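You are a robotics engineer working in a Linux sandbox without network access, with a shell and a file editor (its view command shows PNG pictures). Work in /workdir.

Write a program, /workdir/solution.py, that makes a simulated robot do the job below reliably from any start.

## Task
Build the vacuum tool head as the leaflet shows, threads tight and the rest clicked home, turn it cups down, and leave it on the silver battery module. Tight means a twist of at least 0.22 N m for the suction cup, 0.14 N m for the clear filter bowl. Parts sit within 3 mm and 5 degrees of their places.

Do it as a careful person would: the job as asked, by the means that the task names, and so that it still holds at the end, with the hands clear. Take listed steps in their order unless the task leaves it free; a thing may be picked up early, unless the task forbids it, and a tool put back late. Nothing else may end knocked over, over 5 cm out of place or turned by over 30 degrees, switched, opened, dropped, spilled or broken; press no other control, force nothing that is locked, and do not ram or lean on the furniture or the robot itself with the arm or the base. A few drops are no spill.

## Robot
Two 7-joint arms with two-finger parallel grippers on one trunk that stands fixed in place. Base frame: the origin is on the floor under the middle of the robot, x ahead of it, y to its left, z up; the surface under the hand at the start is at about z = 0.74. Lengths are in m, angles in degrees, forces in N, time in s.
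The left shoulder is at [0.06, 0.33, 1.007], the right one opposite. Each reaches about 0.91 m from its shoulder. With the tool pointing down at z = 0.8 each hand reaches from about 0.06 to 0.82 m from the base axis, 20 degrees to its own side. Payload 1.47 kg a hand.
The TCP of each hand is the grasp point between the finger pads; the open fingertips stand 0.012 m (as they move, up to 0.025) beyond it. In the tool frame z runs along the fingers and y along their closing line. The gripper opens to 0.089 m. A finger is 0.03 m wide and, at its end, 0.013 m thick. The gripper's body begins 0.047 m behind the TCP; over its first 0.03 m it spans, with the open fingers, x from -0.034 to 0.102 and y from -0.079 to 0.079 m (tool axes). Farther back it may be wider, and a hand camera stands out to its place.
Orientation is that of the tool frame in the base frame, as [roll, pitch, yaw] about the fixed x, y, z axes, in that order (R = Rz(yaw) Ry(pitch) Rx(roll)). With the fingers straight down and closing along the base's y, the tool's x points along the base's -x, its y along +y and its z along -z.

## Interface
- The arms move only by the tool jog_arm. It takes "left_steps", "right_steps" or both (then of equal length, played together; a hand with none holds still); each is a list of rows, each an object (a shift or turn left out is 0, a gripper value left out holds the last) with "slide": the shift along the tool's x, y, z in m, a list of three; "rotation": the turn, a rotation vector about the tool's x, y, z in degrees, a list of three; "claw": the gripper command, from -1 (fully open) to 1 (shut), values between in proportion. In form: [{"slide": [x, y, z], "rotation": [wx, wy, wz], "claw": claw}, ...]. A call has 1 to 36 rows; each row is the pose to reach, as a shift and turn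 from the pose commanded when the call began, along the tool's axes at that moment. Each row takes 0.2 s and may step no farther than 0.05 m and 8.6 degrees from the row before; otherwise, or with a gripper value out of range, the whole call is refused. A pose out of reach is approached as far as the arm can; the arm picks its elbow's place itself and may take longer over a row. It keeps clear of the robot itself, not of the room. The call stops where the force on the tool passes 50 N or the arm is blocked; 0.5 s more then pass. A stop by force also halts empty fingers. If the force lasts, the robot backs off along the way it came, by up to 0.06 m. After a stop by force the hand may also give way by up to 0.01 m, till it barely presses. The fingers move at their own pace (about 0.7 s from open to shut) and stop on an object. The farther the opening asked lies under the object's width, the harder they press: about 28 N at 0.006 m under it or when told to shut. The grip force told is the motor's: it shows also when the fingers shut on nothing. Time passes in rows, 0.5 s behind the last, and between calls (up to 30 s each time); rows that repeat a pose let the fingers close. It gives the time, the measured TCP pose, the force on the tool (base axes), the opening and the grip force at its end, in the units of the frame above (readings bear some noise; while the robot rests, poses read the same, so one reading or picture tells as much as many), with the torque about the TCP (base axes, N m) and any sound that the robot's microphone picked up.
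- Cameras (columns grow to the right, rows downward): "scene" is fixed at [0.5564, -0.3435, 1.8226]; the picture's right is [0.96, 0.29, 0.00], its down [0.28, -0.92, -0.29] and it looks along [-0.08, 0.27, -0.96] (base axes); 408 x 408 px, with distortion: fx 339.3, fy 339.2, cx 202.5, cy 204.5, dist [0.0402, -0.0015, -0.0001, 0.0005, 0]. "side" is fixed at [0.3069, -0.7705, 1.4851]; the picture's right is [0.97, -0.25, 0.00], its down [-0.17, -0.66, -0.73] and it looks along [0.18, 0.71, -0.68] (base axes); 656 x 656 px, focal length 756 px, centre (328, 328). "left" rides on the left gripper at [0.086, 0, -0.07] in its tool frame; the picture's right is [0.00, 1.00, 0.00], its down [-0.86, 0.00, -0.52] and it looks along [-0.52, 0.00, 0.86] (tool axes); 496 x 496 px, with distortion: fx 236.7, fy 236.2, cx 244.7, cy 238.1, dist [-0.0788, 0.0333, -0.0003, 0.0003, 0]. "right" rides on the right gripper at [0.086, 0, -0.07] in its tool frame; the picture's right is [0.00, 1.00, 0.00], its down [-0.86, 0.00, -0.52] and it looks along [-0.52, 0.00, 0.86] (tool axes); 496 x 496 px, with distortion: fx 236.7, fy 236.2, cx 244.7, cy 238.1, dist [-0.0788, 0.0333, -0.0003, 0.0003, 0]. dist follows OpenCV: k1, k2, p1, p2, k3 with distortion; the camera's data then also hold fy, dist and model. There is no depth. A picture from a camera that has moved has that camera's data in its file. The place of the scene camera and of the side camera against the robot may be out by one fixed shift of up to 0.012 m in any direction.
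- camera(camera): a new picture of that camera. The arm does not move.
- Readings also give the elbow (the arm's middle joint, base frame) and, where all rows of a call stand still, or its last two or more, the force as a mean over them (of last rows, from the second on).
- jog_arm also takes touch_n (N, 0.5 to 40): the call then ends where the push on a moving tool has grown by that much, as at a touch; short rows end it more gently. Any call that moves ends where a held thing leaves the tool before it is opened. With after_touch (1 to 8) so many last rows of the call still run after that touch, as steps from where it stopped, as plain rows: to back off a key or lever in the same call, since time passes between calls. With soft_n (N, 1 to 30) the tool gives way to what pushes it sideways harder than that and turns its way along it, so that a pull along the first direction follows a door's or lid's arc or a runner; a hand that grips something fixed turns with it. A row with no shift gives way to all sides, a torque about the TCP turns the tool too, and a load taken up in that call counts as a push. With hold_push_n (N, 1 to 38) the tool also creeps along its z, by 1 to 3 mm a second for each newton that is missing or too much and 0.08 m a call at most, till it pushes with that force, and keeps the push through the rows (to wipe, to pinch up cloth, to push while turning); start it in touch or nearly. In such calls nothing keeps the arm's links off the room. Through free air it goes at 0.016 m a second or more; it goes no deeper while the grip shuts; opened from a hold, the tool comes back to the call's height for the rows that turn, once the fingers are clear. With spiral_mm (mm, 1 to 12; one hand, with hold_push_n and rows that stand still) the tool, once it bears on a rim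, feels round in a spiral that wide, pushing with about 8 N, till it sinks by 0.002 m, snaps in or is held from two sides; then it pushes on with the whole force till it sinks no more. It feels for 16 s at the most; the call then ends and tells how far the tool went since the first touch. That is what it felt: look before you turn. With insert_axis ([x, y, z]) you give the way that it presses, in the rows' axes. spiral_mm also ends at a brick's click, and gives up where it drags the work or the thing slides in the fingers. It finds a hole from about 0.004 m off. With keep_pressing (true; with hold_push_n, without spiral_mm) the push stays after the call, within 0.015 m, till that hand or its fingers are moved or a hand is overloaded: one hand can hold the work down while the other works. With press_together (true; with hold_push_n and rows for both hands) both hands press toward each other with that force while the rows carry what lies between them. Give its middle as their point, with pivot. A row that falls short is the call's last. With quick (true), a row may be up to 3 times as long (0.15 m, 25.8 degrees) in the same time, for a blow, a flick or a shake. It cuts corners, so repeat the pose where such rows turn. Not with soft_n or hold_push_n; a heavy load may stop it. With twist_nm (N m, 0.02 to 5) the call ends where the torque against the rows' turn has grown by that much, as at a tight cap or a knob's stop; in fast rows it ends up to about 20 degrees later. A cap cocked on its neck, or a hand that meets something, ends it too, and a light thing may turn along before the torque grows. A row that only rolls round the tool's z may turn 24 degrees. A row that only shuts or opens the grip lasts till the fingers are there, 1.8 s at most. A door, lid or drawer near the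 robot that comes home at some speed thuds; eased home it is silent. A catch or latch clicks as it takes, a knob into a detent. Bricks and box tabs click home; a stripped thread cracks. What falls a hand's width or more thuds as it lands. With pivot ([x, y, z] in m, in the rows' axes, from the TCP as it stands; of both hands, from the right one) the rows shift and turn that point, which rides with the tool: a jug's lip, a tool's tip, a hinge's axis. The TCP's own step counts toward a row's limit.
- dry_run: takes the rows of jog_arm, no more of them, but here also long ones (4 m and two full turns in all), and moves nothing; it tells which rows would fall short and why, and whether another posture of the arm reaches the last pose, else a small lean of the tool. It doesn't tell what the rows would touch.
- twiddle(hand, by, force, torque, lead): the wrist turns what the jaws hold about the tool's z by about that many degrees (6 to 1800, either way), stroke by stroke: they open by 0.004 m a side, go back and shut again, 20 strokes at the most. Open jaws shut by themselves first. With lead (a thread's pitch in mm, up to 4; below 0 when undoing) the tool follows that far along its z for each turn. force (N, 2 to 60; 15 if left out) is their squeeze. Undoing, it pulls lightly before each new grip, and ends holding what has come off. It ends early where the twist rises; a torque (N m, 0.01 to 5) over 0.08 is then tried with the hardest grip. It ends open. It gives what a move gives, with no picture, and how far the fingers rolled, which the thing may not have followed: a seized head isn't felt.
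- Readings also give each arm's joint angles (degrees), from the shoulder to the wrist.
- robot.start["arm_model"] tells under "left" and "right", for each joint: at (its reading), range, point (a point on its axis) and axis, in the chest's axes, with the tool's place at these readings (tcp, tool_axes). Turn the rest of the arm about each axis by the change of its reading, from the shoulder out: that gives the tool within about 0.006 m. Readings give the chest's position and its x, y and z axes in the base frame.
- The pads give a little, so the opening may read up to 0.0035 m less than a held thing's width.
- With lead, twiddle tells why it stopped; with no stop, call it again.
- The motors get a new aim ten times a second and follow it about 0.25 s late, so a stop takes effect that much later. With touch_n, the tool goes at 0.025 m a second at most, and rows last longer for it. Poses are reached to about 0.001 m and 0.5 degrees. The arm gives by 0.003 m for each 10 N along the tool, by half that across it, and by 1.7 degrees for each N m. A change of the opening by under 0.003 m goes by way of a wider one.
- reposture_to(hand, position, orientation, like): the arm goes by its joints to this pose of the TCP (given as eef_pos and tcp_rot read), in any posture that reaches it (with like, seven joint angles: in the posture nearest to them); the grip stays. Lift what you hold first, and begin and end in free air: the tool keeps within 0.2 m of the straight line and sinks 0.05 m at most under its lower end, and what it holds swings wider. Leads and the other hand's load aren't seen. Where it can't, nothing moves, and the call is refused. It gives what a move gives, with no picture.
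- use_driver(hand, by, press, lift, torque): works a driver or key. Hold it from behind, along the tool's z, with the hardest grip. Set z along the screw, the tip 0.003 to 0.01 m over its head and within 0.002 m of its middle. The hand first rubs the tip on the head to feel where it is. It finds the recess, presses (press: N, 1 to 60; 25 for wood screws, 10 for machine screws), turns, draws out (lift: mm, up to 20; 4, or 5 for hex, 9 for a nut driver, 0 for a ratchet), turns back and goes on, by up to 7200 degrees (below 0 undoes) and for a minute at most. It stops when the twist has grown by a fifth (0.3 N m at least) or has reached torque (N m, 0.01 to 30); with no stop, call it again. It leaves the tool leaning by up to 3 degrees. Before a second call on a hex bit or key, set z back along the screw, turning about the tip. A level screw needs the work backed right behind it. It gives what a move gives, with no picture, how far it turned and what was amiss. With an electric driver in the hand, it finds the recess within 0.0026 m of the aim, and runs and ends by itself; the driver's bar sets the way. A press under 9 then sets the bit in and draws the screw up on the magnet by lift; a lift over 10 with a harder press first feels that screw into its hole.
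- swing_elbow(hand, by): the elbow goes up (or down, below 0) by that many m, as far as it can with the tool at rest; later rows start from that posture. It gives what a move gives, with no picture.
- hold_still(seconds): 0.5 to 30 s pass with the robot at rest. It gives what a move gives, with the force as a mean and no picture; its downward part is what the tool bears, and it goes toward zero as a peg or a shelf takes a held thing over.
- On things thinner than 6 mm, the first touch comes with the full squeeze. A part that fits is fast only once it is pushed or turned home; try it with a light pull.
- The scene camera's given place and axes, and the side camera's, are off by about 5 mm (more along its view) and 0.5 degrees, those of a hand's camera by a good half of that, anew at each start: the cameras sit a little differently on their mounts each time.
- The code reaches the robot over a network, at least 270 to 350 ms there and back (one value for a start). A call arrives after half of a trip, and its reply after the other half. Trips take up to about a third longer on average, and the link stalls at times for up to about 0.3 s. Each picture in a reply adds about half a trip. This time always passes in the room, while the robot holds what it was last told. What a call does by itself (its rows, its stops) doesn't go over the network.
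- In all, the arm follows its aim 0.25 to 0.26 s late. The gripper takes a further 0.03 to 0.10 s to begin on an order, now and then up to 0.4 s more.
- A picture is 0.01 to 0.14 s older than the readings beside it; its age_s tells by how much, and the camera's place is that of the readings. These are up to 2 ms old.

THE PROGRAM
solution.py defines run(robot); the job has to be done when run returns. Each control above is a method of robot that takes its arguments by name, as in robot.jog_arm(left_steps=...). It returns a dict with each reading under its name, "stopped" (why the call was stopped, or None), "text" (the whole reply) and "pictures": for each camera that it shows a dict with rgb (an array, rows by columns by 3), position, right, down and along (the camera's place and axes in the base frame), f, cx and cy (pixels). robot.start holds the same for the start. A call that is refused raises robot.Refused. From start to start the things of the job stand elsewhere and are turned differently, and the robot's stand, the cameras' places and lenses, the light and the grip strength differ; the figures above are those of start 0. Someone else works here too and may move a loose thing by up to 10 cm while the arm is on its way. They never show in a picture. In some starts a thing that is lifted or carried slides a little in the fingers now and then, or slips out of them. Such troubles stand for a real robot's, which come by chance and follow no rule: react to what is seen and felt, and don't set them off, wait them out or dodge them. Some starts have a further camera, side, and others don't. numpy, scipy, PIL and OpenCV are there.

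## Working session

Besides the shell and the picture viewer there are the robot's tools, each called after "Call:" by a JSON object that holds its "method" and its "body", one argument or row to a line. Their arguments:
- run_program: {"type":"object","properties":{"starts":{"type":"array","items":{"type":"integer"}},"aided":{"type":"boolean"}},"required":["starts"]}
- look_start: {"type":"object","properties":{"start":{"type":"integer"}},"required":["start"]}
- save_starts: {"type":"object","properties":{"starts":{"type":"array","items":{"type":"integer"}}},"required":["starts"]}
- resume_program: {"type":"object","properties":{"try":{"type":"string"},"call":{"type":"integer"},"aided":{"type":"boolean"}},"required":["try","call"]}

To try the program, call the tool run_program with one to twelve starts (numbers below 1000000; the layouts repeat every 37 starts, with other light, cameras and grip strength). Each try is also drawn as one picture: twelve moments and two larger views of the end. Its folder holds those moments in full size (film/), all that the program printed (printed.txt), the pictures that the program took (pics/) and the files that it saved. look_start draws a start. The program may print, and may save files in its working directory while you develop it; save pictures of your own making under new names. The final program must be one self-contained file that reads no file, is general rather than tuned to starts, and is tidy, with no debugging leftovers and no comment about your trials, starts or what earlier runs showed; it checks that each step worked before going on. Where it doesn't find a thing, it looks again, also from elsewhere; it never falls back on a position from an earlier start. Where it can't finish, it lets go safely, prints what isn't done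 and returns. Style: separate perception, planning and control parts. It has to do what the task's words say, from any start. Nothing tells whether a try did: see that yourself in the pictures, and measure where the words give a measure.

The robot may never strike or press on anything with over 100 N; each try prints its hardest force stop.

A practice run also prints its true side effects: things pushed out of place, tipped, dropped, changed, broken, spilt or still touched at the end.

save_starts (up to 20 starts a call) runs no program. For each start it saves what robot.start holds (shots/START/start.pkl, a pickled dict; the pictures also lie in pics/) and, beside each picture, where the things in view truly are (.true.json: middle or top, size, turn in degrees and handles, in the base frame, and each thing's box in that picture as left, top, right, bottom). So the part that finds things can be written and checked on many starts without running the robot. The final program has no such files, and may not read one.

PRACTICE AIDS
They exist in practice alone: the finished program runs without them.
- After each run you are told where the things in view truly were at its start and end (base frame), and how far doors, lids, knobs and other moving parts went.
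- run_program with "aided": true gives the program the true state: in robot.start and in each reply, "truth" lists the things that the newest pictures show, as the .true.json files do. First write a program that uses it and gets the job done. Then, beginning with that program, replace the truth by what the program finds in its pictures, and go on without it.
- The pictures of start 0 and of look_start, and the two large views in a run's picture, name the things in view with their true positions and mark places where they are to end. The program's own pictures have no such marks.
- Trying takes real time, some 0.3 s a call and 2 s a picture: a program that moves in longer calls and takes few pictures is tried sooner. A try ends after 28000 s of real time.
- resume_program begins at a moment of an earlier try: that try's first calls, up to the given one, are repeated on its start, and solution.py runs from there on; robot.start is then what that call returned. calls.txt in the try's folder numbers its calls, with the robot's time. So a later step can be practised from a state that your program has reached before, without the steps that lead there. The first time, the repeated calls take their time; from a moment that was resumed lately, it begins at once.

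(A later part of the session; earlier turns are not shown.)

Call:
{"method": "run_program", "body": {
  "starts": [188,189,190,191,192,193,194,195,196,197],
  "aided": true
}}

```text
start 188: the program ran to its end; ended at 905 s after 336 calls; force stops 0; side effects: none; picture: runs/032_start188/film.png
truly, at the start (base frame, m): silver battery module top [0.61, -0.3, 0.837], turned -90.0 degrees; tool head frame middle [0.528, 0.001, 0.778], turned -97.0 degrees; red spacer middle [0.634, 0.195, 0.76], turned -26.0 degrees; red spacer middle [0.585, 0.236, 0.76], turned -173.0 degrees; red spacer middle [0.516, 0.259, 0.76], turned -106.0 degrees; red spacer middle [0.536, 0.211, 0.76], turned -30.0 degrees; white filter middle [0.461, 0.358, 0.752], turned -116.0 degrees; suction cup middle [0.492, 0.151, 0.758], turned -93.0 degrees; suction cup middle [0.676, 0.281, 0.758], turned -143.0 degrees; suction cup middle [0.699, -0.045, 0.758], turned -34.0 degrees; suction cup middle [0.634, 0.119, 0.758], turned 23.0 degrees; clear filter bowl middle [0.744, 0.051, 0.759], turned 6.0 degrees; yellow ejector middle [0.431, 0.022, 0.757], turned -57.0 degrees; black silencer middle [0.584, 0.186, 0.752], turned -44.0 degrees; orange tipped sensor middle [0.765, 0.154, 0.758], turned -177.0 degrees; orange tipped sensor middle [0.679, -0.109, 0.758], turned -87.0 degrees
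truly, at the end (base frame, m): silver battery module top [0.61, -0.3, 0.837], turned -90.0 degrees; tool head frame middle [0.529, -0.003, 0.778], turned -98.0 degrees; red spacer middle [0.634, 0.195, 0.76], turned -26.0 degrees; red spacer middle [0.585, 0.236, 0.76], turned -173.0 degrees; red spacer middle [0.516, 0.259, 0.76], turned -106.0 degrees; red spacer middle [0.536, 0.211, 0.76], turned -30.0 degrees; white filter middle [0.532, 0.022, 0.786], turned -154.0 degrees; suction cup middle [0.492, 0.151, 0.758], turned -93.0 degrees; suction cup middle [0.676, 0.281, 0.758], turned -143.0 degrees; suction cup middle [0.699, -0.045, 0.758], turned -34.0 degrees; suction cup middle [0.634, 0.119, 0.758], turned 23.0 degrees; clear filter bowl middle [0.532, 0.022, 0.786], turned 166.0 degrees; yellow ejector middle [0.524, -0.039, 0.785], turned -97.0 degrees; black silencer middle [0.537, 0.013, 0.817], turned -39.0 degrees; orange tipped sensor middle [0.765, 0.154, 0.758], turned -177.0 degrees; orange tipped sensor middle [0.679, -0.109, 0.758], turned -87.0 degrees
Trying again, as staged.
Trying again, as staged.
Trying again, as staged.
Trying again, as no black silencer is to be seen.
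Trying again, as no black silencer is to be seen.
Trying again, as no black silencer is to be seen.
Trying again, as no black silencer is to be seen.
Giving up, as no black silencer is to be seen.
cpu 235

start 189: the program ran to its end; ended at 1641 s after 725 calls; force stops 0; side effects: none; picture: runs/032_start189/film.png
truly, at the start (base frame, m): silver battery module top [0.51, -0.25, 0.837], turned -90.0 degrees; tool head frame middle [0.404, 0.043, 0.778], turned -84.0 degrees; red spacer middle [0.572, 0.397, 0.76], turned 152.0 degrees; red spacer middle [0.384, 0.175, 0.76], turned 84.0 degrees; red spacer middle [0.373, 0.329, 0.76], turned -130.0 degrees; red spacer middle [0.637, 0.156, 0.76], turned 17.0 degrees; white filter middle [0.479, 0.34, 0.752], turned -6.0 degrees; suction cup middle [0.609, 0.32, 0.758], turned 173.0 degrees; suction cup middle [0.461, 0.211, 0.758], turned -30.0 degrees; suction cup middle [0.538, 0.019, 0.758], turned 67.0 degrees; suction cup middle [0.655, 0.01, 0.758], turned -83.0 degrees; clear filter bowl middle [0.427, 0.345, 0.759], turned 110.0 degrees; yellow ejector middle [0.713, 0.06, 0.757], turned 118.0 degrees; black silencer middle [0.712, 0.205, 0.752], turned -68.0 degrees; orange tipped sensor middle [0.377, 0.224, 0.758], turned -158.0 degrees; orange tipped sensor middle [0.536, 0.081, 0.758], turned 109.0 degrees
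truly, at the end (base frame, m): silver battery module top [0.51, -0.25, 0.837], turned -90.0 degrees; tool head frame middle [0.408, 0.042, 0.778], turned -84.0 degrees; red spacer middle [0.451, -0.036, 0.787], turned 139.0 degrees; red spacer middle [0.433, 0.128, 0.787], turned 127.0 degrees; red spacer middle [0.365, 0.12, 0.787], turned 155.0 degrees; red spacer middle [0.383, -0.043, 0.787], turned 74.0 degrees; white filter middle [0.405, 0.068, 0.786], turned -44.0 degrees; suction cup middle [0.451, -0.035, 0.829], turned 130.0 degrees; suction cup middle [0.433, 0.128, 0.829], turned -41.0 degrees; suction cup middle [0.365, 0.12, 0.829], turned 70.0 degrees; suction cup middle [0.383, -0.043, 0.83], turned -102.0 degrees; clear filter bowl middle [0.405, 0.068, 0.786], turned -131.0 degrees; yellow ejector middle [0.412, 0.007, 0.785], turned 6.0 degrees; black silencer middle [0.412, 0.007, 0.805], turned -101.0 degrees; orange tipped sensor middle [0.446, 0.037, 0.785], turned -102.0 degrees; orange tipped sensor middle [0.372, 0.029, 0.785], turned 113.0 degrees
Trying again, as staged.
Trying again, as staged.
Trying again, as staged.
Trying again, as staged.
Trying again, as staged.
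Trying again, as staged.
end True
cpu 215

start 190: the program ran to its end; ended at 1703 s after 735 calls; force stops 0; side effects: none; picture: runs/032_start190/film.png
truly, at the start (base frame, m): silver battery module top [0.56, -0.35, 0.837], turned -90.0 degrees; tool head frame middle [0.478, -0.042, 0.778], turned -90.0 degrees; red spacer middle [0.571, -0.144, 0.76], turned 68.0 degrees; red spacer middle [0.484, 0.152, 0.76], turned -113.0 degrees; red spacer middle [0.573, 0.322, 0.76], turned 168.0 degrees; red spacer middle [0.499, 0.095, 0.76], turned 157.0 degrees; white filter middle [0.625, 0.322, 0.752], turned -55.0 degrees; suction cup middle [0.675, -0.144, 0.758], turned -158.0 degrees; suction cup middle [0.445, 0.304, 0.758], turned -85.0 degrees; suction cup middle [0.718, 0.057, 0.758], turned 18.0 degrees; suction cup middle [0.633, -0.056, 0.758], turned -8.0 degrees; clear filter bowl middle [0.702, 0.15, 0.759], turned 84.0 degrees; yellow ejector middle [0.558, 0.143, 0.757], turned -105.0 degrees; black silencer middle [0.686, 0.235, 0.752], turned -121.0 degrees; orange tipped sensor middle [0.651, 0.169, 0.758], turned -120.0 degrees; orange tipped sensor middle [0.614, 0.105, 0.758], turned -19.0 degrees
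truly, at the end (base frame, m): silver battery module top [0.56, -0.35, 0.837], turned -90.0 degrees; tool head frame middle [0.482, -0.022, 0.778], turned -89.0 degrees; red spacer middle [0.517, -0.103, 0.787], turned -43.0 degrees; red spacer middle [0.447, 0.06, 0.787], turned -131.0 degrees; red spacer middle [0.449, -0.103, 0.787], turned 92.0 degrees; red spacer middle [0.515, 0.06, 0.787], turned -145.0 degrees; white filter middle [0.482, 0.004, 0.786], turned 139.0 degrees; suction cup middle [0.449, -0.104, 0.829], turned -135.0 degrees; suction cup middle [0.515, 0.061, 0.829], turned -26.0 degrees; suction cup middle [0.517, -0.103, 0.829], turned 41.0 degrees; suction cup middle [0.447, 0.06, 0.83], turned 42.0 degrees; clear filter bowl middle [0.482, 0.004, 0.786], turned -150.0 degrees; yellow ejector middle [0.482, -0.058, 0.785], turned -85.0 degrees; black silencer middle [0.482, -0.058, 0.805], turned -153.0 degrees; orange tipped sensor middle [0.519, -0.03, 0.785], turned -3.0 degrees; orange tipped sensor middle [0.445, -0.031, 0.785], turned 130.0 degrees
Trying again, as staged.
Trying again, as the white filter is not where it was.
Trying again, as staged.
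Trying again, as staged.
Trying again, as staged.
Trying again, as staged.
Trying again, as staged.
end True
cpu 249

start 191: the program ran to its end; ended at 1513 s after 638 calls; force stops 0; side effects: none; picture: runs/032_start191/film.png
truly, at the start (base frame, m): silver battery module top [0.56, -0.2, 0.837], turned -90.0 degrees; tool head frame middle [0.567, 0.117, 0.778], turned -139.0 degrees; red spacer middle [0.706, 0.468, 0.76], turned 120.0 degrees; red spacer middle [0.78, 0.398, 0.76], turned 35.0 degrees; red spacer middle [0.516, 0.304, 0.76], turned 160.0 degrees; red spacer middle [0.395, 0.415, 0.76], turned 153.0 degrees; white filter middle [0.769, 0.058, 0.752], turned 12.0 degrees; suction cup middle [0.52, 0.38, 0.758], turned 124.0 degrees; suction cup middle [0.435, 0.344, 0.758], turned 112.0 degrees; suction cup middle [0.561, 0.529, 0.758], turned -7.0 degrees; suction cup middle [0.598, 0.403, 0.758], turned 124.0 degrees; clear filter bowl middle [0.448, 0.438, 0.759], turned -175.0 degrees; yellow ejector middle [0.729, 0.071, 0.757], turned 10.0 degrees; black silencer middle [0.556, 0.311, 0.752], turned 10.0 degrees; orange tipped sensor middle [0.703, -0.019, 0.758], turned -43.0 degrees; orange tipped sensor middle [0.767, 0.222, 0.758], turned 111.0 degrees
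truly, at the end (base frame, m): silver battery module top [0.56, -0.2, 0.837], turned -90.0 degrees; tool head frame middle [0.571, 0.12, 0.778], turned -139.0 degrees; red spacer middle [0.686, 0.347, 0.76], turned 109.0 degrees; red spacer middle [0.78, 0.398, 0.76], turned 35.0 degrees; red spacer middle [0.61, 0.201, 0.787], turned 150.0 degrees; red spacer middle [0.395, 0.415, 0.76], turned 153.0 degrees; white filter middle [0.59, 0.137, 0.786], turned 14.0 degrees; suction cup middle [0.52, 0.38, 0.758], turned 124.0 degrees; suction cup middle [0.435, 0.344, 0.758], turned 112.0 degrees; suction cup middle [0.561, 0.529, 0.758], turned -7.0 degrees; suction cup middle [0.598, 0.403, 0.758], turned 124.0 degrees; clear filter bowl middle [0.59, 0.137, 0.786], turned -52.0 degrees; yellow ejector middle [0.544, 0.096, 0.785], turned -13.0 degrees; black silencer middle [0.544, 0.096, 0.805], turned -15.0 degrees; orange tipped sensor middle [0.588, 0.086, 0.785], turned -79.0 degrees; orange tipped sensor middle [0.54, 0.142, 0.785], turned -175.0 degrees
Trying again, as staged.
Trying again, as staged.
Trying again, as staged.
Trying again, as the left hand did not get there: stopped in row 1 (left hand): the held thing left the tool; the commanded pose is now the measured one.
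Trying again, as staged.
Trying again, as the yellow ejector is not where it was.
Trying again, as the yellow ejector is not where it was.
Trying again, as the yellow ejector is not where it was.
Trying again, as the yellow ejector is not where it was.
Giving up, as the yellow ejector is not where it was.
cpu 208

start 192: the program ran to its end; ended at 1517 s after 592 calls; force stops 0; side effects: none; picture: runs/032_start192/film.png
truly, at the start (base frame, m): silver battery module top [0.46, -0.3, 0.837], turned -90.0 degrees; tool head frame middle [0.434, 0.048, 0.778], turned -83.0 degrees; red spacer middle [0.424, 0.231, 0.76], turned 17.0 degrees; red spacer middle [0.544, 0.417, 0.76], turned 78.0 degrees; red spacer middle [0.515, 0.181, 0.76], turned -91.0 degrees; red spacer middle [0.561, -0.044, 0.76], turned -4.0 degrees; white filter middle [0.689, -0.119, 0.752], turned -31.0 degrees; suction cup middle [0.556, 0.088, 0.758], turned -76.0 degrees; suction cup middle [0.461, 0.379, 0.758], turned 78.0 degrees; suction cup middle [0.336, 0.314, 0.758], turned 132.0 degrees; suction cup middle [0.486, 0.244, 0.758], turned -14.0 degrees; clear filter bowl middle [0.631, 0.197, 0.759], turned -28.0 degrees; yellow ejector middle [0.406, 0.282, 0.757], turned -48.0 degrees; black silencer middle [0.489, -0.095, 0.752], turned 137.0 degrees; orange tipped sensor middle [0.419, 0.182, 0.758], turned 161.0 degrees; orange tipped sensor middle [0.321, 0.099, 0.758], turned 113.0 degrees
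truly, at the end (base frame, m): silver battery module top [0.46, -0.3, 0.837], turned -90.0 degrees; tool head frame middle [0.439, 0.043, 0.778], turned -84.0 degrees; red spacer middle [0.424, 0.231, 0.76], turned 17.0 degrees; red spacer middle [0.544, 0.417, 0.76], turned 78.0 degrees; red spacer middle [0.515, 0.181, 0.76], turned -91.0 degrees; red spacer middle [0.561, -0.044, 0.76], turned -4.0 degrees; white filter middle [0.437, 0.069, 0.786], turned -40.0 degrees; suction cup middle [0.556, 0.088, 0.758], turned -76.0 degrees; suction cup middle [0.461, 0.379, 0.758], turned 78.0 degrees; suction cup middle [0.336, 0.314, 0.758], turned 132.0 degrees; suction cup middle [0.486, 0.244, 0.758], turned -14.0 degrees; clear filter bowl middle [0.437, 0.069, 0.786], turned 115.0 degrees; yellow ejector middle [0.443, 0.007, 0.785], turned -133.0 degrees; black silencer middle [0.475, -0.063, 0.752], turned 148.0 degrees; orange tipped sensor middle [0.419, 0.182, 0.758], turned 161.0 degrees; orange tipped sensor middle [0.321, 0.099, 0.758], turned 113.0 degrees
Trying again, as the yellow ejector is not where it was.
Trying again, as staged.
Trying again, as staged.
Trying again, as staged.
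Trying again, as staged.
Trying again, as staged.
Trying again, as the fingers of the left hand met something.
Trying again, as the fingers of the left hand met something.
Trying again, as the fingers of the left hand met something.
Trying again, as the fingers of the right hand met something.
Giving up, as the fingers of the right hand met something.
cpu 282

start 193: the program ran to its end; ended at 1338 s after 531 calls; force stops 0; side effects: none; picture: runs/032_start193/film.png
truly, at the start (base frame, m): silver battery module top [0.51, -0.2, 0.837], turned -90.0 degrees; tool head frame middle [0.453, 0.155, 0.778], turned 95.0 degrees; red spacer middle [0.562, 0.115, 0.76], turned -32.0 degrees; red spacer middle [0.621, 0.423, 0.76], turned 111.0 degrees; red spacer middle [0.438, -0.007, 0.76], turned -97.0 degrees; red spacer middle [0.422, 0.291, 0.76], turned 70.0 degrees; white filter middle [0.549, 0.221, 0.752], turned 134.0 degrees; suction cup middle [0.729, 0.097, 0.758], turned -167.0 degrees; suction cup middle [0.498, 0.351, 0.758], turned -8.0 degrees; suction cup middle [0.613, 0.34, 0.758], turned 129.0 degrees; suction cup middle [0.466, 0.442, 0.758], turned -111.0 degrees; clear filter bowl middle [0.649, 0.24, 0.759], turned -61.0 degrees; yellow ejector middle [0.365, 0.027, 0.757], turned 114.0 degrees; black silencer middle [0.604, 0.187, 0.752], turned 18.0 degrees; orange tipped sensor middle [0.59, 0.022, 0.758], turned -64.0 degrees; orange tipped sensor middle [0.702, 0.031, 0.758], turned 1.0 degrees
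truly, at the end (base frame, m): silver battery module top [0.51, -0.2, 0.837], turned -90.0 degrees; tool head frame middle [0.456, 0.153, 0.778], turned 90.0 degrees; red spacer middle [0.562, 0.114, 0.76], turned -30.0 degrees; red spacer middle [0.621, 0.423, 0.76], turned 111.0 degrees; red spacer middle [0.438, -0.007, 0.76], turned -97.0 degrees; red spacer middle [0.422, 0.291, 0.76], turned 70.0 degrees; white filter middle [0.456, 0.127, 0.786], turned 114.0 degrees; suction cup middle [0.729, 0.097, 0.758], turned -167.0 degrees; suction cup middle [0.498, 0.351, 0.758], turned -8.0 degrees; suction cup middle [0.613, 0.34, 0.758], turned 129.0 degrees; suction cup middle [0.466, 0.442, 0.758], turned -111.0 degrees; clear filter bowl middle [0.456, 0.127, 0.786], turned 75.0 degrees; yellow ejector middle [0.456, 0.189, 0.785], turned 119.0 degrees; black silencer middle [0.665, 0.381, 0.749], turned 159.0 degrees; orange tipped sensor middle [0.59, 0.022, 0.758], turned -64.0 degrees; orange tipped sensor middle [0.702, 0.031, 0.758], turned 1.0 degrees
Trying again, as staged.
Trying again, as staged.
Trying again, as staged.
Trying again, as the black silencer does not stay upright.
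Trying again, as the black silencer is not where it was.
Giving up, as staged.
cpu 249

start 194: the program ran to its end; ended at 816 s after 282 calls; force stops 0; side effects: none; picture: runs/032_start194/film.png
truly, at the start (base frame, m): silver battery module top [0.61, -0.4, 0.837], turned -90.0 degrees; tool head frame middle [0.55, -0.101, 0.778], turned 71.0 degrees; red spacer middle [0.439, 0.079, 0.76], turned -166.0 degrees; red spacer middle [0.526, 0.151, 0.76], turned -53.0 degrees; red spacer middle [0.5, 0.097, 0.76], turned -100.0 degrees; red spacer middle [0.761, -0.063, 0.76], turned 18.0 degrees; white filter middle [0.625, 0.148, 0.752], turned 144.0 degrees; suction cup middle [0.674, 0.064, 0.758], turned 133.0 degrees; suction cup middle [0.724, 0.202, 0.758], turned -25.0 degrees; suction cup middle [0.746, -0.227, 0.758], turned -78.0 degrees; suction cup middle [0.631, 0.25, 0.758], turned -41.0 degrees; clear filter bowl middle [0.697, -0.087, 0.759], turned 94.0 degrees; yellow ejector middle [0.779, 0.0, 0.757], turned -77.0 degrees; black silencer middle [0.828, 0.072, 0.752], turned -160.0 degrees; orange tipped sensor middle [0.658, -0.003, 0.758], turned 154.0 degrees; orange tipped sensor middle [0.689, -0.194, 0.758], turned 56.0 degrees
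truly, at the end (base frame, m): silver battery module top [0.61, -0.4, 0.837], turned -90.0 degrees; tool head frame middle [0.55, -0.102, 0.778], turned 71.0 degrees; red spacer middle [0.439, 0.079, 0.76], turned -166.0 degrees; red spacer middle [0.526, 0.151, 0.76], turned -53.0 degrees; red spacer middle [0.5, 0.097, 0.76], turned -100.0 degrees; red spacer middle [0.761, -0.063, 0.76], turned 18.0 degrees; white filter middle [0.542, -0.127, 0.787], turned 135.0 degrees; suction cup middle [0.674, 0.064, 0.758], turned 133.0 degrees; suction cup middle [0.724, 0.202, 0.758], turned -25.0 degrees; suction cup middle [0.746, -0.227, 0.758], turned -78.0 degrees; suction cup middle [0.631, 0.25, 0.758], turned -41.0 degrees; clear filter bowl middle [0.547, -0.139, 0.799], turned -36.0 degrees; yellow ejector middle [0.779, 0.0, 0.757], turned -77.0 degrees; black silencer middle [0.828, 0.072, 0.752], turned -160.0 degrees; orange tipped sensor middle [0.658, -0.003, 0.758], turned 154.0 degrees; orange tipped sensor middle [0.689, -0.194, 0.758], turned 56.0 degrees
Trying again, as staged.
Trying again, as staged.
Trying again, as staged.
Trying again, as staged.
Trying again, as no white filter is to be seen.
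Trying again, as no white filter is to be seen.
Trying again, as no white filter is to be seen.
Giving up, as no white filter is to be seen.
cpu 222

start 195: the program ran to its end; ended at 1567 s after 676 calls; force stops 0; side effects: none; picture: runs/032_start195/film.png
truly, at the start (base frame, m): silver battery module top [0.46, -0.35, 0.837], turned -90.0 degrees; tool head frame middle [0.353, -0.09, 0.778], turned 100.0 degrees; red spacer middle [0.561, 0.103, 0.76], turned -137.0 degrees; red spacer middle [0.678, 0.212, 0.76], turned 137.0 degrees; red spacer middle [0.368, 0.116, 0.76], turned 81.0 degrees; red spacer middle [0.568, -0.032, 0.76], turned 92.0 degrees; white filter middle [0.554, 0.228, 0.752], turned 128.0 degrees; suction cup middle [0.42, 0.179, 0.758], turned -12.0 degrees; suction cup middle [0.625, 0.039, 0.758], turned -137.0 degrees; suction cup middle [0.634, -0.045, 0.758], turned -22.0 degrees; suction cup middle [0.459, 0.333, 0.758], turned 81.0 degrees; clear filter bowl middle [0.316, 0.068, 0.759], turned -67.0 degrees; yellow ejector middle [0.574, 0.166, 0.757], turned -150.0 degrees; black silencer middle [0.49, 0.087, 0.752], turned -27.0 degrees; orange tipped sensor middle [0.613, 0.134, 0.758], turned 177.0 degrees; orange tipped sensor middle [0.59, -0.255, 0.758], turned -112.0 degrees
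truly, at the end (base frame, m): silver battery module top [0.46, -0.35, 0.837], turned -90.0 degrees; tool head frame middle [0.356, -0.1, 0.778], turned 96.0 degrees; red spacer middle [0.381, -0.015, 0.787], turned -132.0 degrees; red spacer middle [0.313, -0.023, 0.787], turned 95.0 degrees; red spacer middle [0.398, -0.178, 0.787], turned 103.0 degrees; red spacer middle [0.331, -0.185, 0.787], turned 93.0 degrees; white filter middle [0.358, -0.125, 0.786], turned 131.0 degrees; suction cup middle [0.398, -0.178, 0.83], turned -104.0 degrees; suction cup middle [0.381, -0.015, 0.829], turned -155.0 degrees; suction cup middle [0.331, -0.185, 0.829], turned -50.0 degrees; suction cup middle [0.313, -0.022, 0.829], turned 25.0 degrees; clear filter bowl middle [0.359, -0.126, 0.786], turned 76.0 degrees; yellow ejector middle [0.352, -0.064, 0.785], turned -125.0 degrees; black silencer middle [0.352, -0.064, 0.805], turned -50.0 degrees; orange tipped sensor middle [0.391, -0.087, 0.785], turned 147.0 degrees; orange tipped sensor middle [0.318, -0.095, 0.785], turned -75.0 degrees
Trying again, as staged.
Trying again, as staged.
Trying again, as staged.
Trying again, as staged.
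Trying again, as staged.
Trying again, as staged.
end True
cpu 248

start 196: the program ran to its end; ended at 1033 s after 384 calls; force stops 0; side effects: th silencer on the floor; picture: runs/032_start196/film.png
truly, at the start (base frame, m): silver battery module top [0.56, -0.3, 0.837], turned -90.0 degrees; tool head frame middle [0.489, 0.037, 0.778], turned -93.0 degrees; red spacer middle [0.454, 0.221, 0.76], turned -99.0 degrees; red spacer middle [0.622, 0.053, 0.76], turned 126.0 degrees; red spacer middle [0.665, 0.139, 0.76], turned -16.0 degrees; red spacer middle [0.658, -0.001, 0.76], turned -96.0 degrees; white filter middle [0.405, 0.152, 0.752], turned -110.0 degrees; suction cup middle [0.483, 0.346, 0.758], turned -31.0 degrees; suction cup middle [0.585, 0.333, 0.758], turned 26.0 degrees; suction cup middle [0.628, -0.056, 0.758], turned -78.0 degrees; suction cup middle [0.517, 0.223, 0.758], turned 87.0 degrees; clear filter bowl middle [0.619, 0.161, 0.759], turned -100.0 degrees; yellow ejector middle [0.493, 0.287, 0.757], turned 100.0 degrees; black silencer middle [0.715, -0.089, 0.752], turned 113.0 degrees; orange tipped sensor middle [0.575, -0.019, 0.758], turned -122.0 degrees; orange tipped sensor middle [0.672, 0.275, 0.758], turned 88.0 degrees
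truly, at the end (base frame, m): silver battery module top [0.56, -0.3, 0.837], turned -90.0 degrees; tool head frame middle [0.492, 0.031, 0.778], turned -97.0 degrees; red spacer middle [0.454, 0.221, 0.76], turned -99.0 degrees; red spacer middle [0.622, 0.053, 0.76], turned 126.0 degrees; red spacer middle [0.665, 0.139, 0.76], turned -16.0 degrees; red spacer middle [0.658, -0.001, 0.76], turned -96.0 degrees; white filter middle [0.495, 0.056, 0.786], turned -74.0 degrees; suction cup middle [0.483, 0.346, 0.758], turned -31.0 degrees; suction cup middle [0.585, 0.333, 0.758], turned 26.0 degrees; suction cup middle [0.628, -0.056, 0.758], turned -78.0 degrees; suction cup middle [0.517, 0.223, 0.758], turned 87.0 degrees; clear filter bowl middle [0.495, 0.057, 0.786], turned 25.0 degrees; yellow ejector middle [0.488, -0.005, 0.785], turned 136.0 degrees; black silencer middle [0.168, -0.273, 0.009], turned 103.0 degrees; orange tipped sensor middle [0.575, -0.019, 0.758], turned -122.0 degrees; orange tipped sensor middle [0.672, 0.275, 0.758], turned 88.0 degrees
Trying again, as staged.
Trying again, as the right hand did not get there: stopped in row 1 (right hand): the held thing left the tool; the commanded pose is now the measured one.
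Trying again, as staged.
Trying again, as no black silencer is to be seen.
Trying again, as no black silencer is to be seen.
Giving up, as no black silencer is to be seen.
cpu 206

start 197: the program ran to its end; ended at 1673 s after 683 calls; force stops 0; side effects: th cup1 on the floor; picture: runs/032_start197/film.png
truly, at the start (base frame, m): silver battery module top [0.56, -0.25, 0.837], turned -90.0 degrees; tool head frame middle [0.469, 0.034, 0.778], turned -88.0 degrees; red spacer middle [0.462, 0.328, 0.76], turned 27.0 degrees; red spacer middle [0.583, 0.085, 0.76], turned -133.0 degrees; red spacer middle [0.426, 0.399, 0.76], turned 70.0 degrees; red spacer middle [0.526, 0.212, 0.76], turned -116.0 degrees; white filter middle [0.788, 0.263, 0.752], turned -26.0 degrees; suction cup middle [0.621, 0.256, 0.758], turned 113.0 degrees; suction cup middle [0.388, 0.183, 0.758], turned 158.0 degrees; suction cup middle [0.645, 0.151, 0.758], turned -4.0 degrees; suction cup middle [0.715, 0.211, 0.758], turned 81.0 degrees; clear filter bowl middle [0.516, 0.3, 0.759], turned 53.0 degrees; yellow ejector middle [0.731, -0.081, 0.757], turned 19.0 degrees; black silencer middle [0.553, 0.127, 0.752], turned 74.0 degrees; orange tipped sensor middle [0.577, -0.047, 0.758], turned -78.0 degrees; orange tipped sensor middle [0.577, 0.016, 0.758], turned -132.0 degrees
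truly, at the end (base frame, m): silver battery module top [0.56, -0.25, 0.837], turned -90.0 degrees; tool head frame middle [0.471, 0.027, 0.778], turned -88.0 degrees; red spacer middle [0.507, -0.054, 0.787], turned -9.0 degrees; red spacer middle [0.435, 0.108, 0.787], turned -120.0 degrees; red spacer middle [0.503, 0.11, 0.787], turned 32.0 degrees; red spacer middle [0.439, -0.056, 0.787], turned -103.0 degrees; white filter middle [0.47, 0.053, 0.786], turned -66.0 degrees; suction cup middle [0.432, 0.154, 0.757], turned 121.0 degrees; suction cup middle [-0.017, -0.916, 0.017], turned 75.0 degrees; suction cup middle [0.435, 0.108, 0.829], turned -17.0 degrees; suction cup middle [0.784, 0.141, 0.757], turned -74.0 degrees; clear filter bowl middle [0.47, 0.053, 0.786], turned 178.0 degrees; yellow ejector middle [0.472, -0.009, 0.785], turned 52.0 degrees; black silencer middle [0.472, -0.009, 0.805], turned 37.0 degrees; orange tipped sensor middle [0.508, 0.019, 0.785], turned 79.0 degrees; orange tipped sensor middle [0.434, 0.017, 0.785], turned -140.0 degrees
Trying again, as the white filter is not where it was.
Trying again, as staged.
Trying again, as staged.
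Trying again, as staged.
Trying again, as the suction cup is not where it was.
Trying again, as staged.
Trying again, as the suction cup is not where it was.
Trying again, as staged.
Giving up, as the suction cup is not where it was.
cpu 323
```

```bash
cd /workdir && cp core8.py solution.py; for s in 191 192 193; do echo "== $s"; grep -nE 'DROP|NUDGE|SETBACK|examined|TAKE|SET DOWN|found.*(ejector|silencer)|sits yellow|sits black' runs/032_start$s/trace.txt | sed -E 's/the fingers could not get around the fallen/cannot/' | cut -c1-128 | tail -17; done
```

```text
== 191
698:   # SETBACK the yellow ejector is not where it was
723:   # sits black silencer [ 0.07  0.04 51.71] [53] 0.86 383
733:   # sits yellow ejector [-0.15 -0.28 27.94] [27 27 38] 0.69 164
734:   # TAKE yellow ejector left [544.42  97.45 767.94] yaw 124 z [ 0.  0. -1.] cost 0.68
747:   # SETBACK the yellow ejector is not where it was
774:   # sits black silencer [ 0.06  0.03 51.64] [53] 0.83 383
784:   # sits yellow ejector [-0.03 -0.15 28.93] [27 27 38] 0.65 163
785:   # TAKE yellow ejector left [544.55  97.61 768.93] yaw 4 z [ 0.  0. -1.] cost 0.72
797:   # SETBACK the yellow ejector is not where it was
822:   # sits black silencer [-0.05  0.16 51.8 ] [53] 0.81 382
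832:   # sits yellow ejector [-0.12 -0.08 28.63] [27 27 38] 0.68 161
833:   # TAKE yellow ejector left [544.47  97.57 768.63] yaw 264 z [ 0.  0. -1.] cost 0.88
846:   # SETBACK the yellow ejector is not where it was
873:   # sits black silencer [-0.02  0.06 51.8 ] [53] 0.82 381
883:   # sits yellow ejector [-0.06 -0.27 28.23] [27 27 38] 0.66 164
884:   # TAKE yellow ejector left [544.47  97.51 768.23] yaw 74 z [ 0.  0. -1.] cost 0.94
897:   # SETBACK the yellow ejector is not where it was
== 192
659:   # found black silencer [476.16 -62.74 752.01] 0.93 [0. 0. 1.]
670:   # TAKE black silencer left [476.16 -62.74 740.01] yaw 217 z [ 0.  0. -1.] cost 1.55
677:   # SETBACK the fingers of the left hand met something
702:   # sits yellow ejector [ 0.13  0.02 26.54] [27] 0.84 478
708:   # found black silencer [476.24 -62.81 752.01] 0.97 [0. 0. 1.]
716:   # TAKE black silencer left [476.24 -62.81 740.01] yaw 77 z [ 0.  0. -1.] cost 1.60
729:   # examined black silencer [476.43 -63.7  752.01] [0. 0. 1.] [(0.86, 118), (0.71, 59)]
733:   # SETBACK the fingers of the left hand met something
760:   # sits yellow ejector [-0.02  0.03 27.38] [27] 0.88 484
766:   # found black silencer [476.2  -62.58 752.01] 0.92 [0. 0. 1.]
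777:   # TAKE black silencer right [476.2  -62.58 740.01] yaw 43 z [ 0.  0. -1.] cost 1.67
783:   # SETBACK the fingers of the right hand met something
808:   # sits yellow ejector [-0.04  0.09 26.96] [27] 0.89 484
819:   # found black silencer [476.47 -63.03 752.01] 0.78 [0. 0. 1.]
825:   # TAKE black silencer right [476.47 -63.03 740.01] yaw 83 z [ 0.  0. -1.] cost 1.77
841:   # examined black silencer [476.17 -62.74 752.01] [0. 0. 1.] [(0.97, 127), (0.75, 54), (0.4, -35), (0.37, -65)]
845:   # SETBACK the fingers of the right hand met something
== 193
562:   # sits yellow ejector [-0.15 -0.1  27.68] [27] 0.92 574
575:   # found black silencer [576.81 522.02 748.85] 0.97 [ 0.99 -0.11  0.  ]
583:   # examined black silencer [577.53 523.17 748.85] [ 0.99 -0.14  0.  ] [(0.97, 147), (0.93, 128)]
584:   # TAKE black silencer left [565.65 524.86 748.85] yaw 82 z [ 0.  0. -1.] cost 0.71
589:   # SETBACK the black silencer is not where it was
618:   # sits yellow ejector [ 0.05 -0.16 27.46] [27] 0.89 484
630:   # found black silencer [580.56 600.64 748.85] 0.89 [-0.43  0.9   0.  ]
641:   # examined black silencer [580.46 600.61 748.85] [-0.45  0.89  0.  ] [(1.0, 157), (0.96, 139)]
642:   # TAKE black silencer left [585.82 589.87 748.85] yaw 27 z [ 0.  0. -1.] cost 0.59
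649:   # SET DOWN [700. 525. 740.] yaw 77 z [ 0. -0. -1.] cost 0.15
664:   # examined black silencer [701.08 525.13 748.85] [-0.98  0.19  0.  ] [(0.96, 144), (0.91, 118)]
665:   # TAKE black silencer left [712.86 522.83 748.85] yaw -11 z [ 0.85 -0.17 -0.5 ] cost 2.24
673:   # SET DOWN [700. 525. 740.] yaw 107 z [ 0.15 -0.48 -0.87] cost 0.97
689:   # examined black silencer [699.11 524.36 752.01] [0. 0. 1.] [(1.0, 239), (0.98, 175)]
690:   # TAKE black silencer left [699.11 524.36 740.01] yaw 17 z [ 0.  0. -1.] cost 0.02
698:   # DROP PART black silencer [628.95 430.26 803.31]
701:   # SETBACK staged
```

```bash
cd /workdir && ls && wc -l src/*.py core8.py && cmp solution.py core8.py && echo same
```

```text
__pycache__
_dev.py
_e.py
build.sh
colstat.py
core.py
core3.py
core4.py
core5.py
core6.py
core7.py
core8.py
dev_util.py
devtail.py
ds.py
dsp.py
e1.py
e10.py
e10_body.py
e10_main.py
e11.py
e12.py
e13_body.py
e14_body.py
e15_body.py
e16_body.py
e2.py
e3.py
e4.py
e5.py
e6.py
e7.py
e8.py
e9.py
ed.py
exam.pkl
exp_head.py
fitgeo.py
fitparts.py
geo.py
layouts.py
lib0.py
lint.py
mk.sh
mk_exam.py
old_ctx3
old_ctx4
p.py
p1.py
p2.py
pics
prof.py
replay.py
runs
shots
solution.py
src
src_core8
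start0
t_56.py
t_ask.py
t_bowl.py
t_chroma.py
t_close.py
t_exam.py
t_f.py
t_fall.py
t_fk.py
t_geo.py
t_hand.py
t_hd.py
t_head.py
t_head2.py
t_hover.py
t_hover2.py
t_j.py
t_lab.py
t_mod.py
t_mod2.py
t_mod3.py
t_multi.py
t_n.py
t_nudge.py
t_pics.py
t_pl2.py
t_plan.py
t_plate.py
t_png.py
t_real.py
t_rep.py
t_stat.py
t_survey.py
t_x.py
v
x.npy
   204 src/a_geometry.py
   131 src/b_models.py
   621 src/c_perception.py
   409 src/d_planning.py
   307 src/e_control.py
   192 src/f_scene.py
   660 src/g_job.py
  2237 core8.py
  4761 total
same
```

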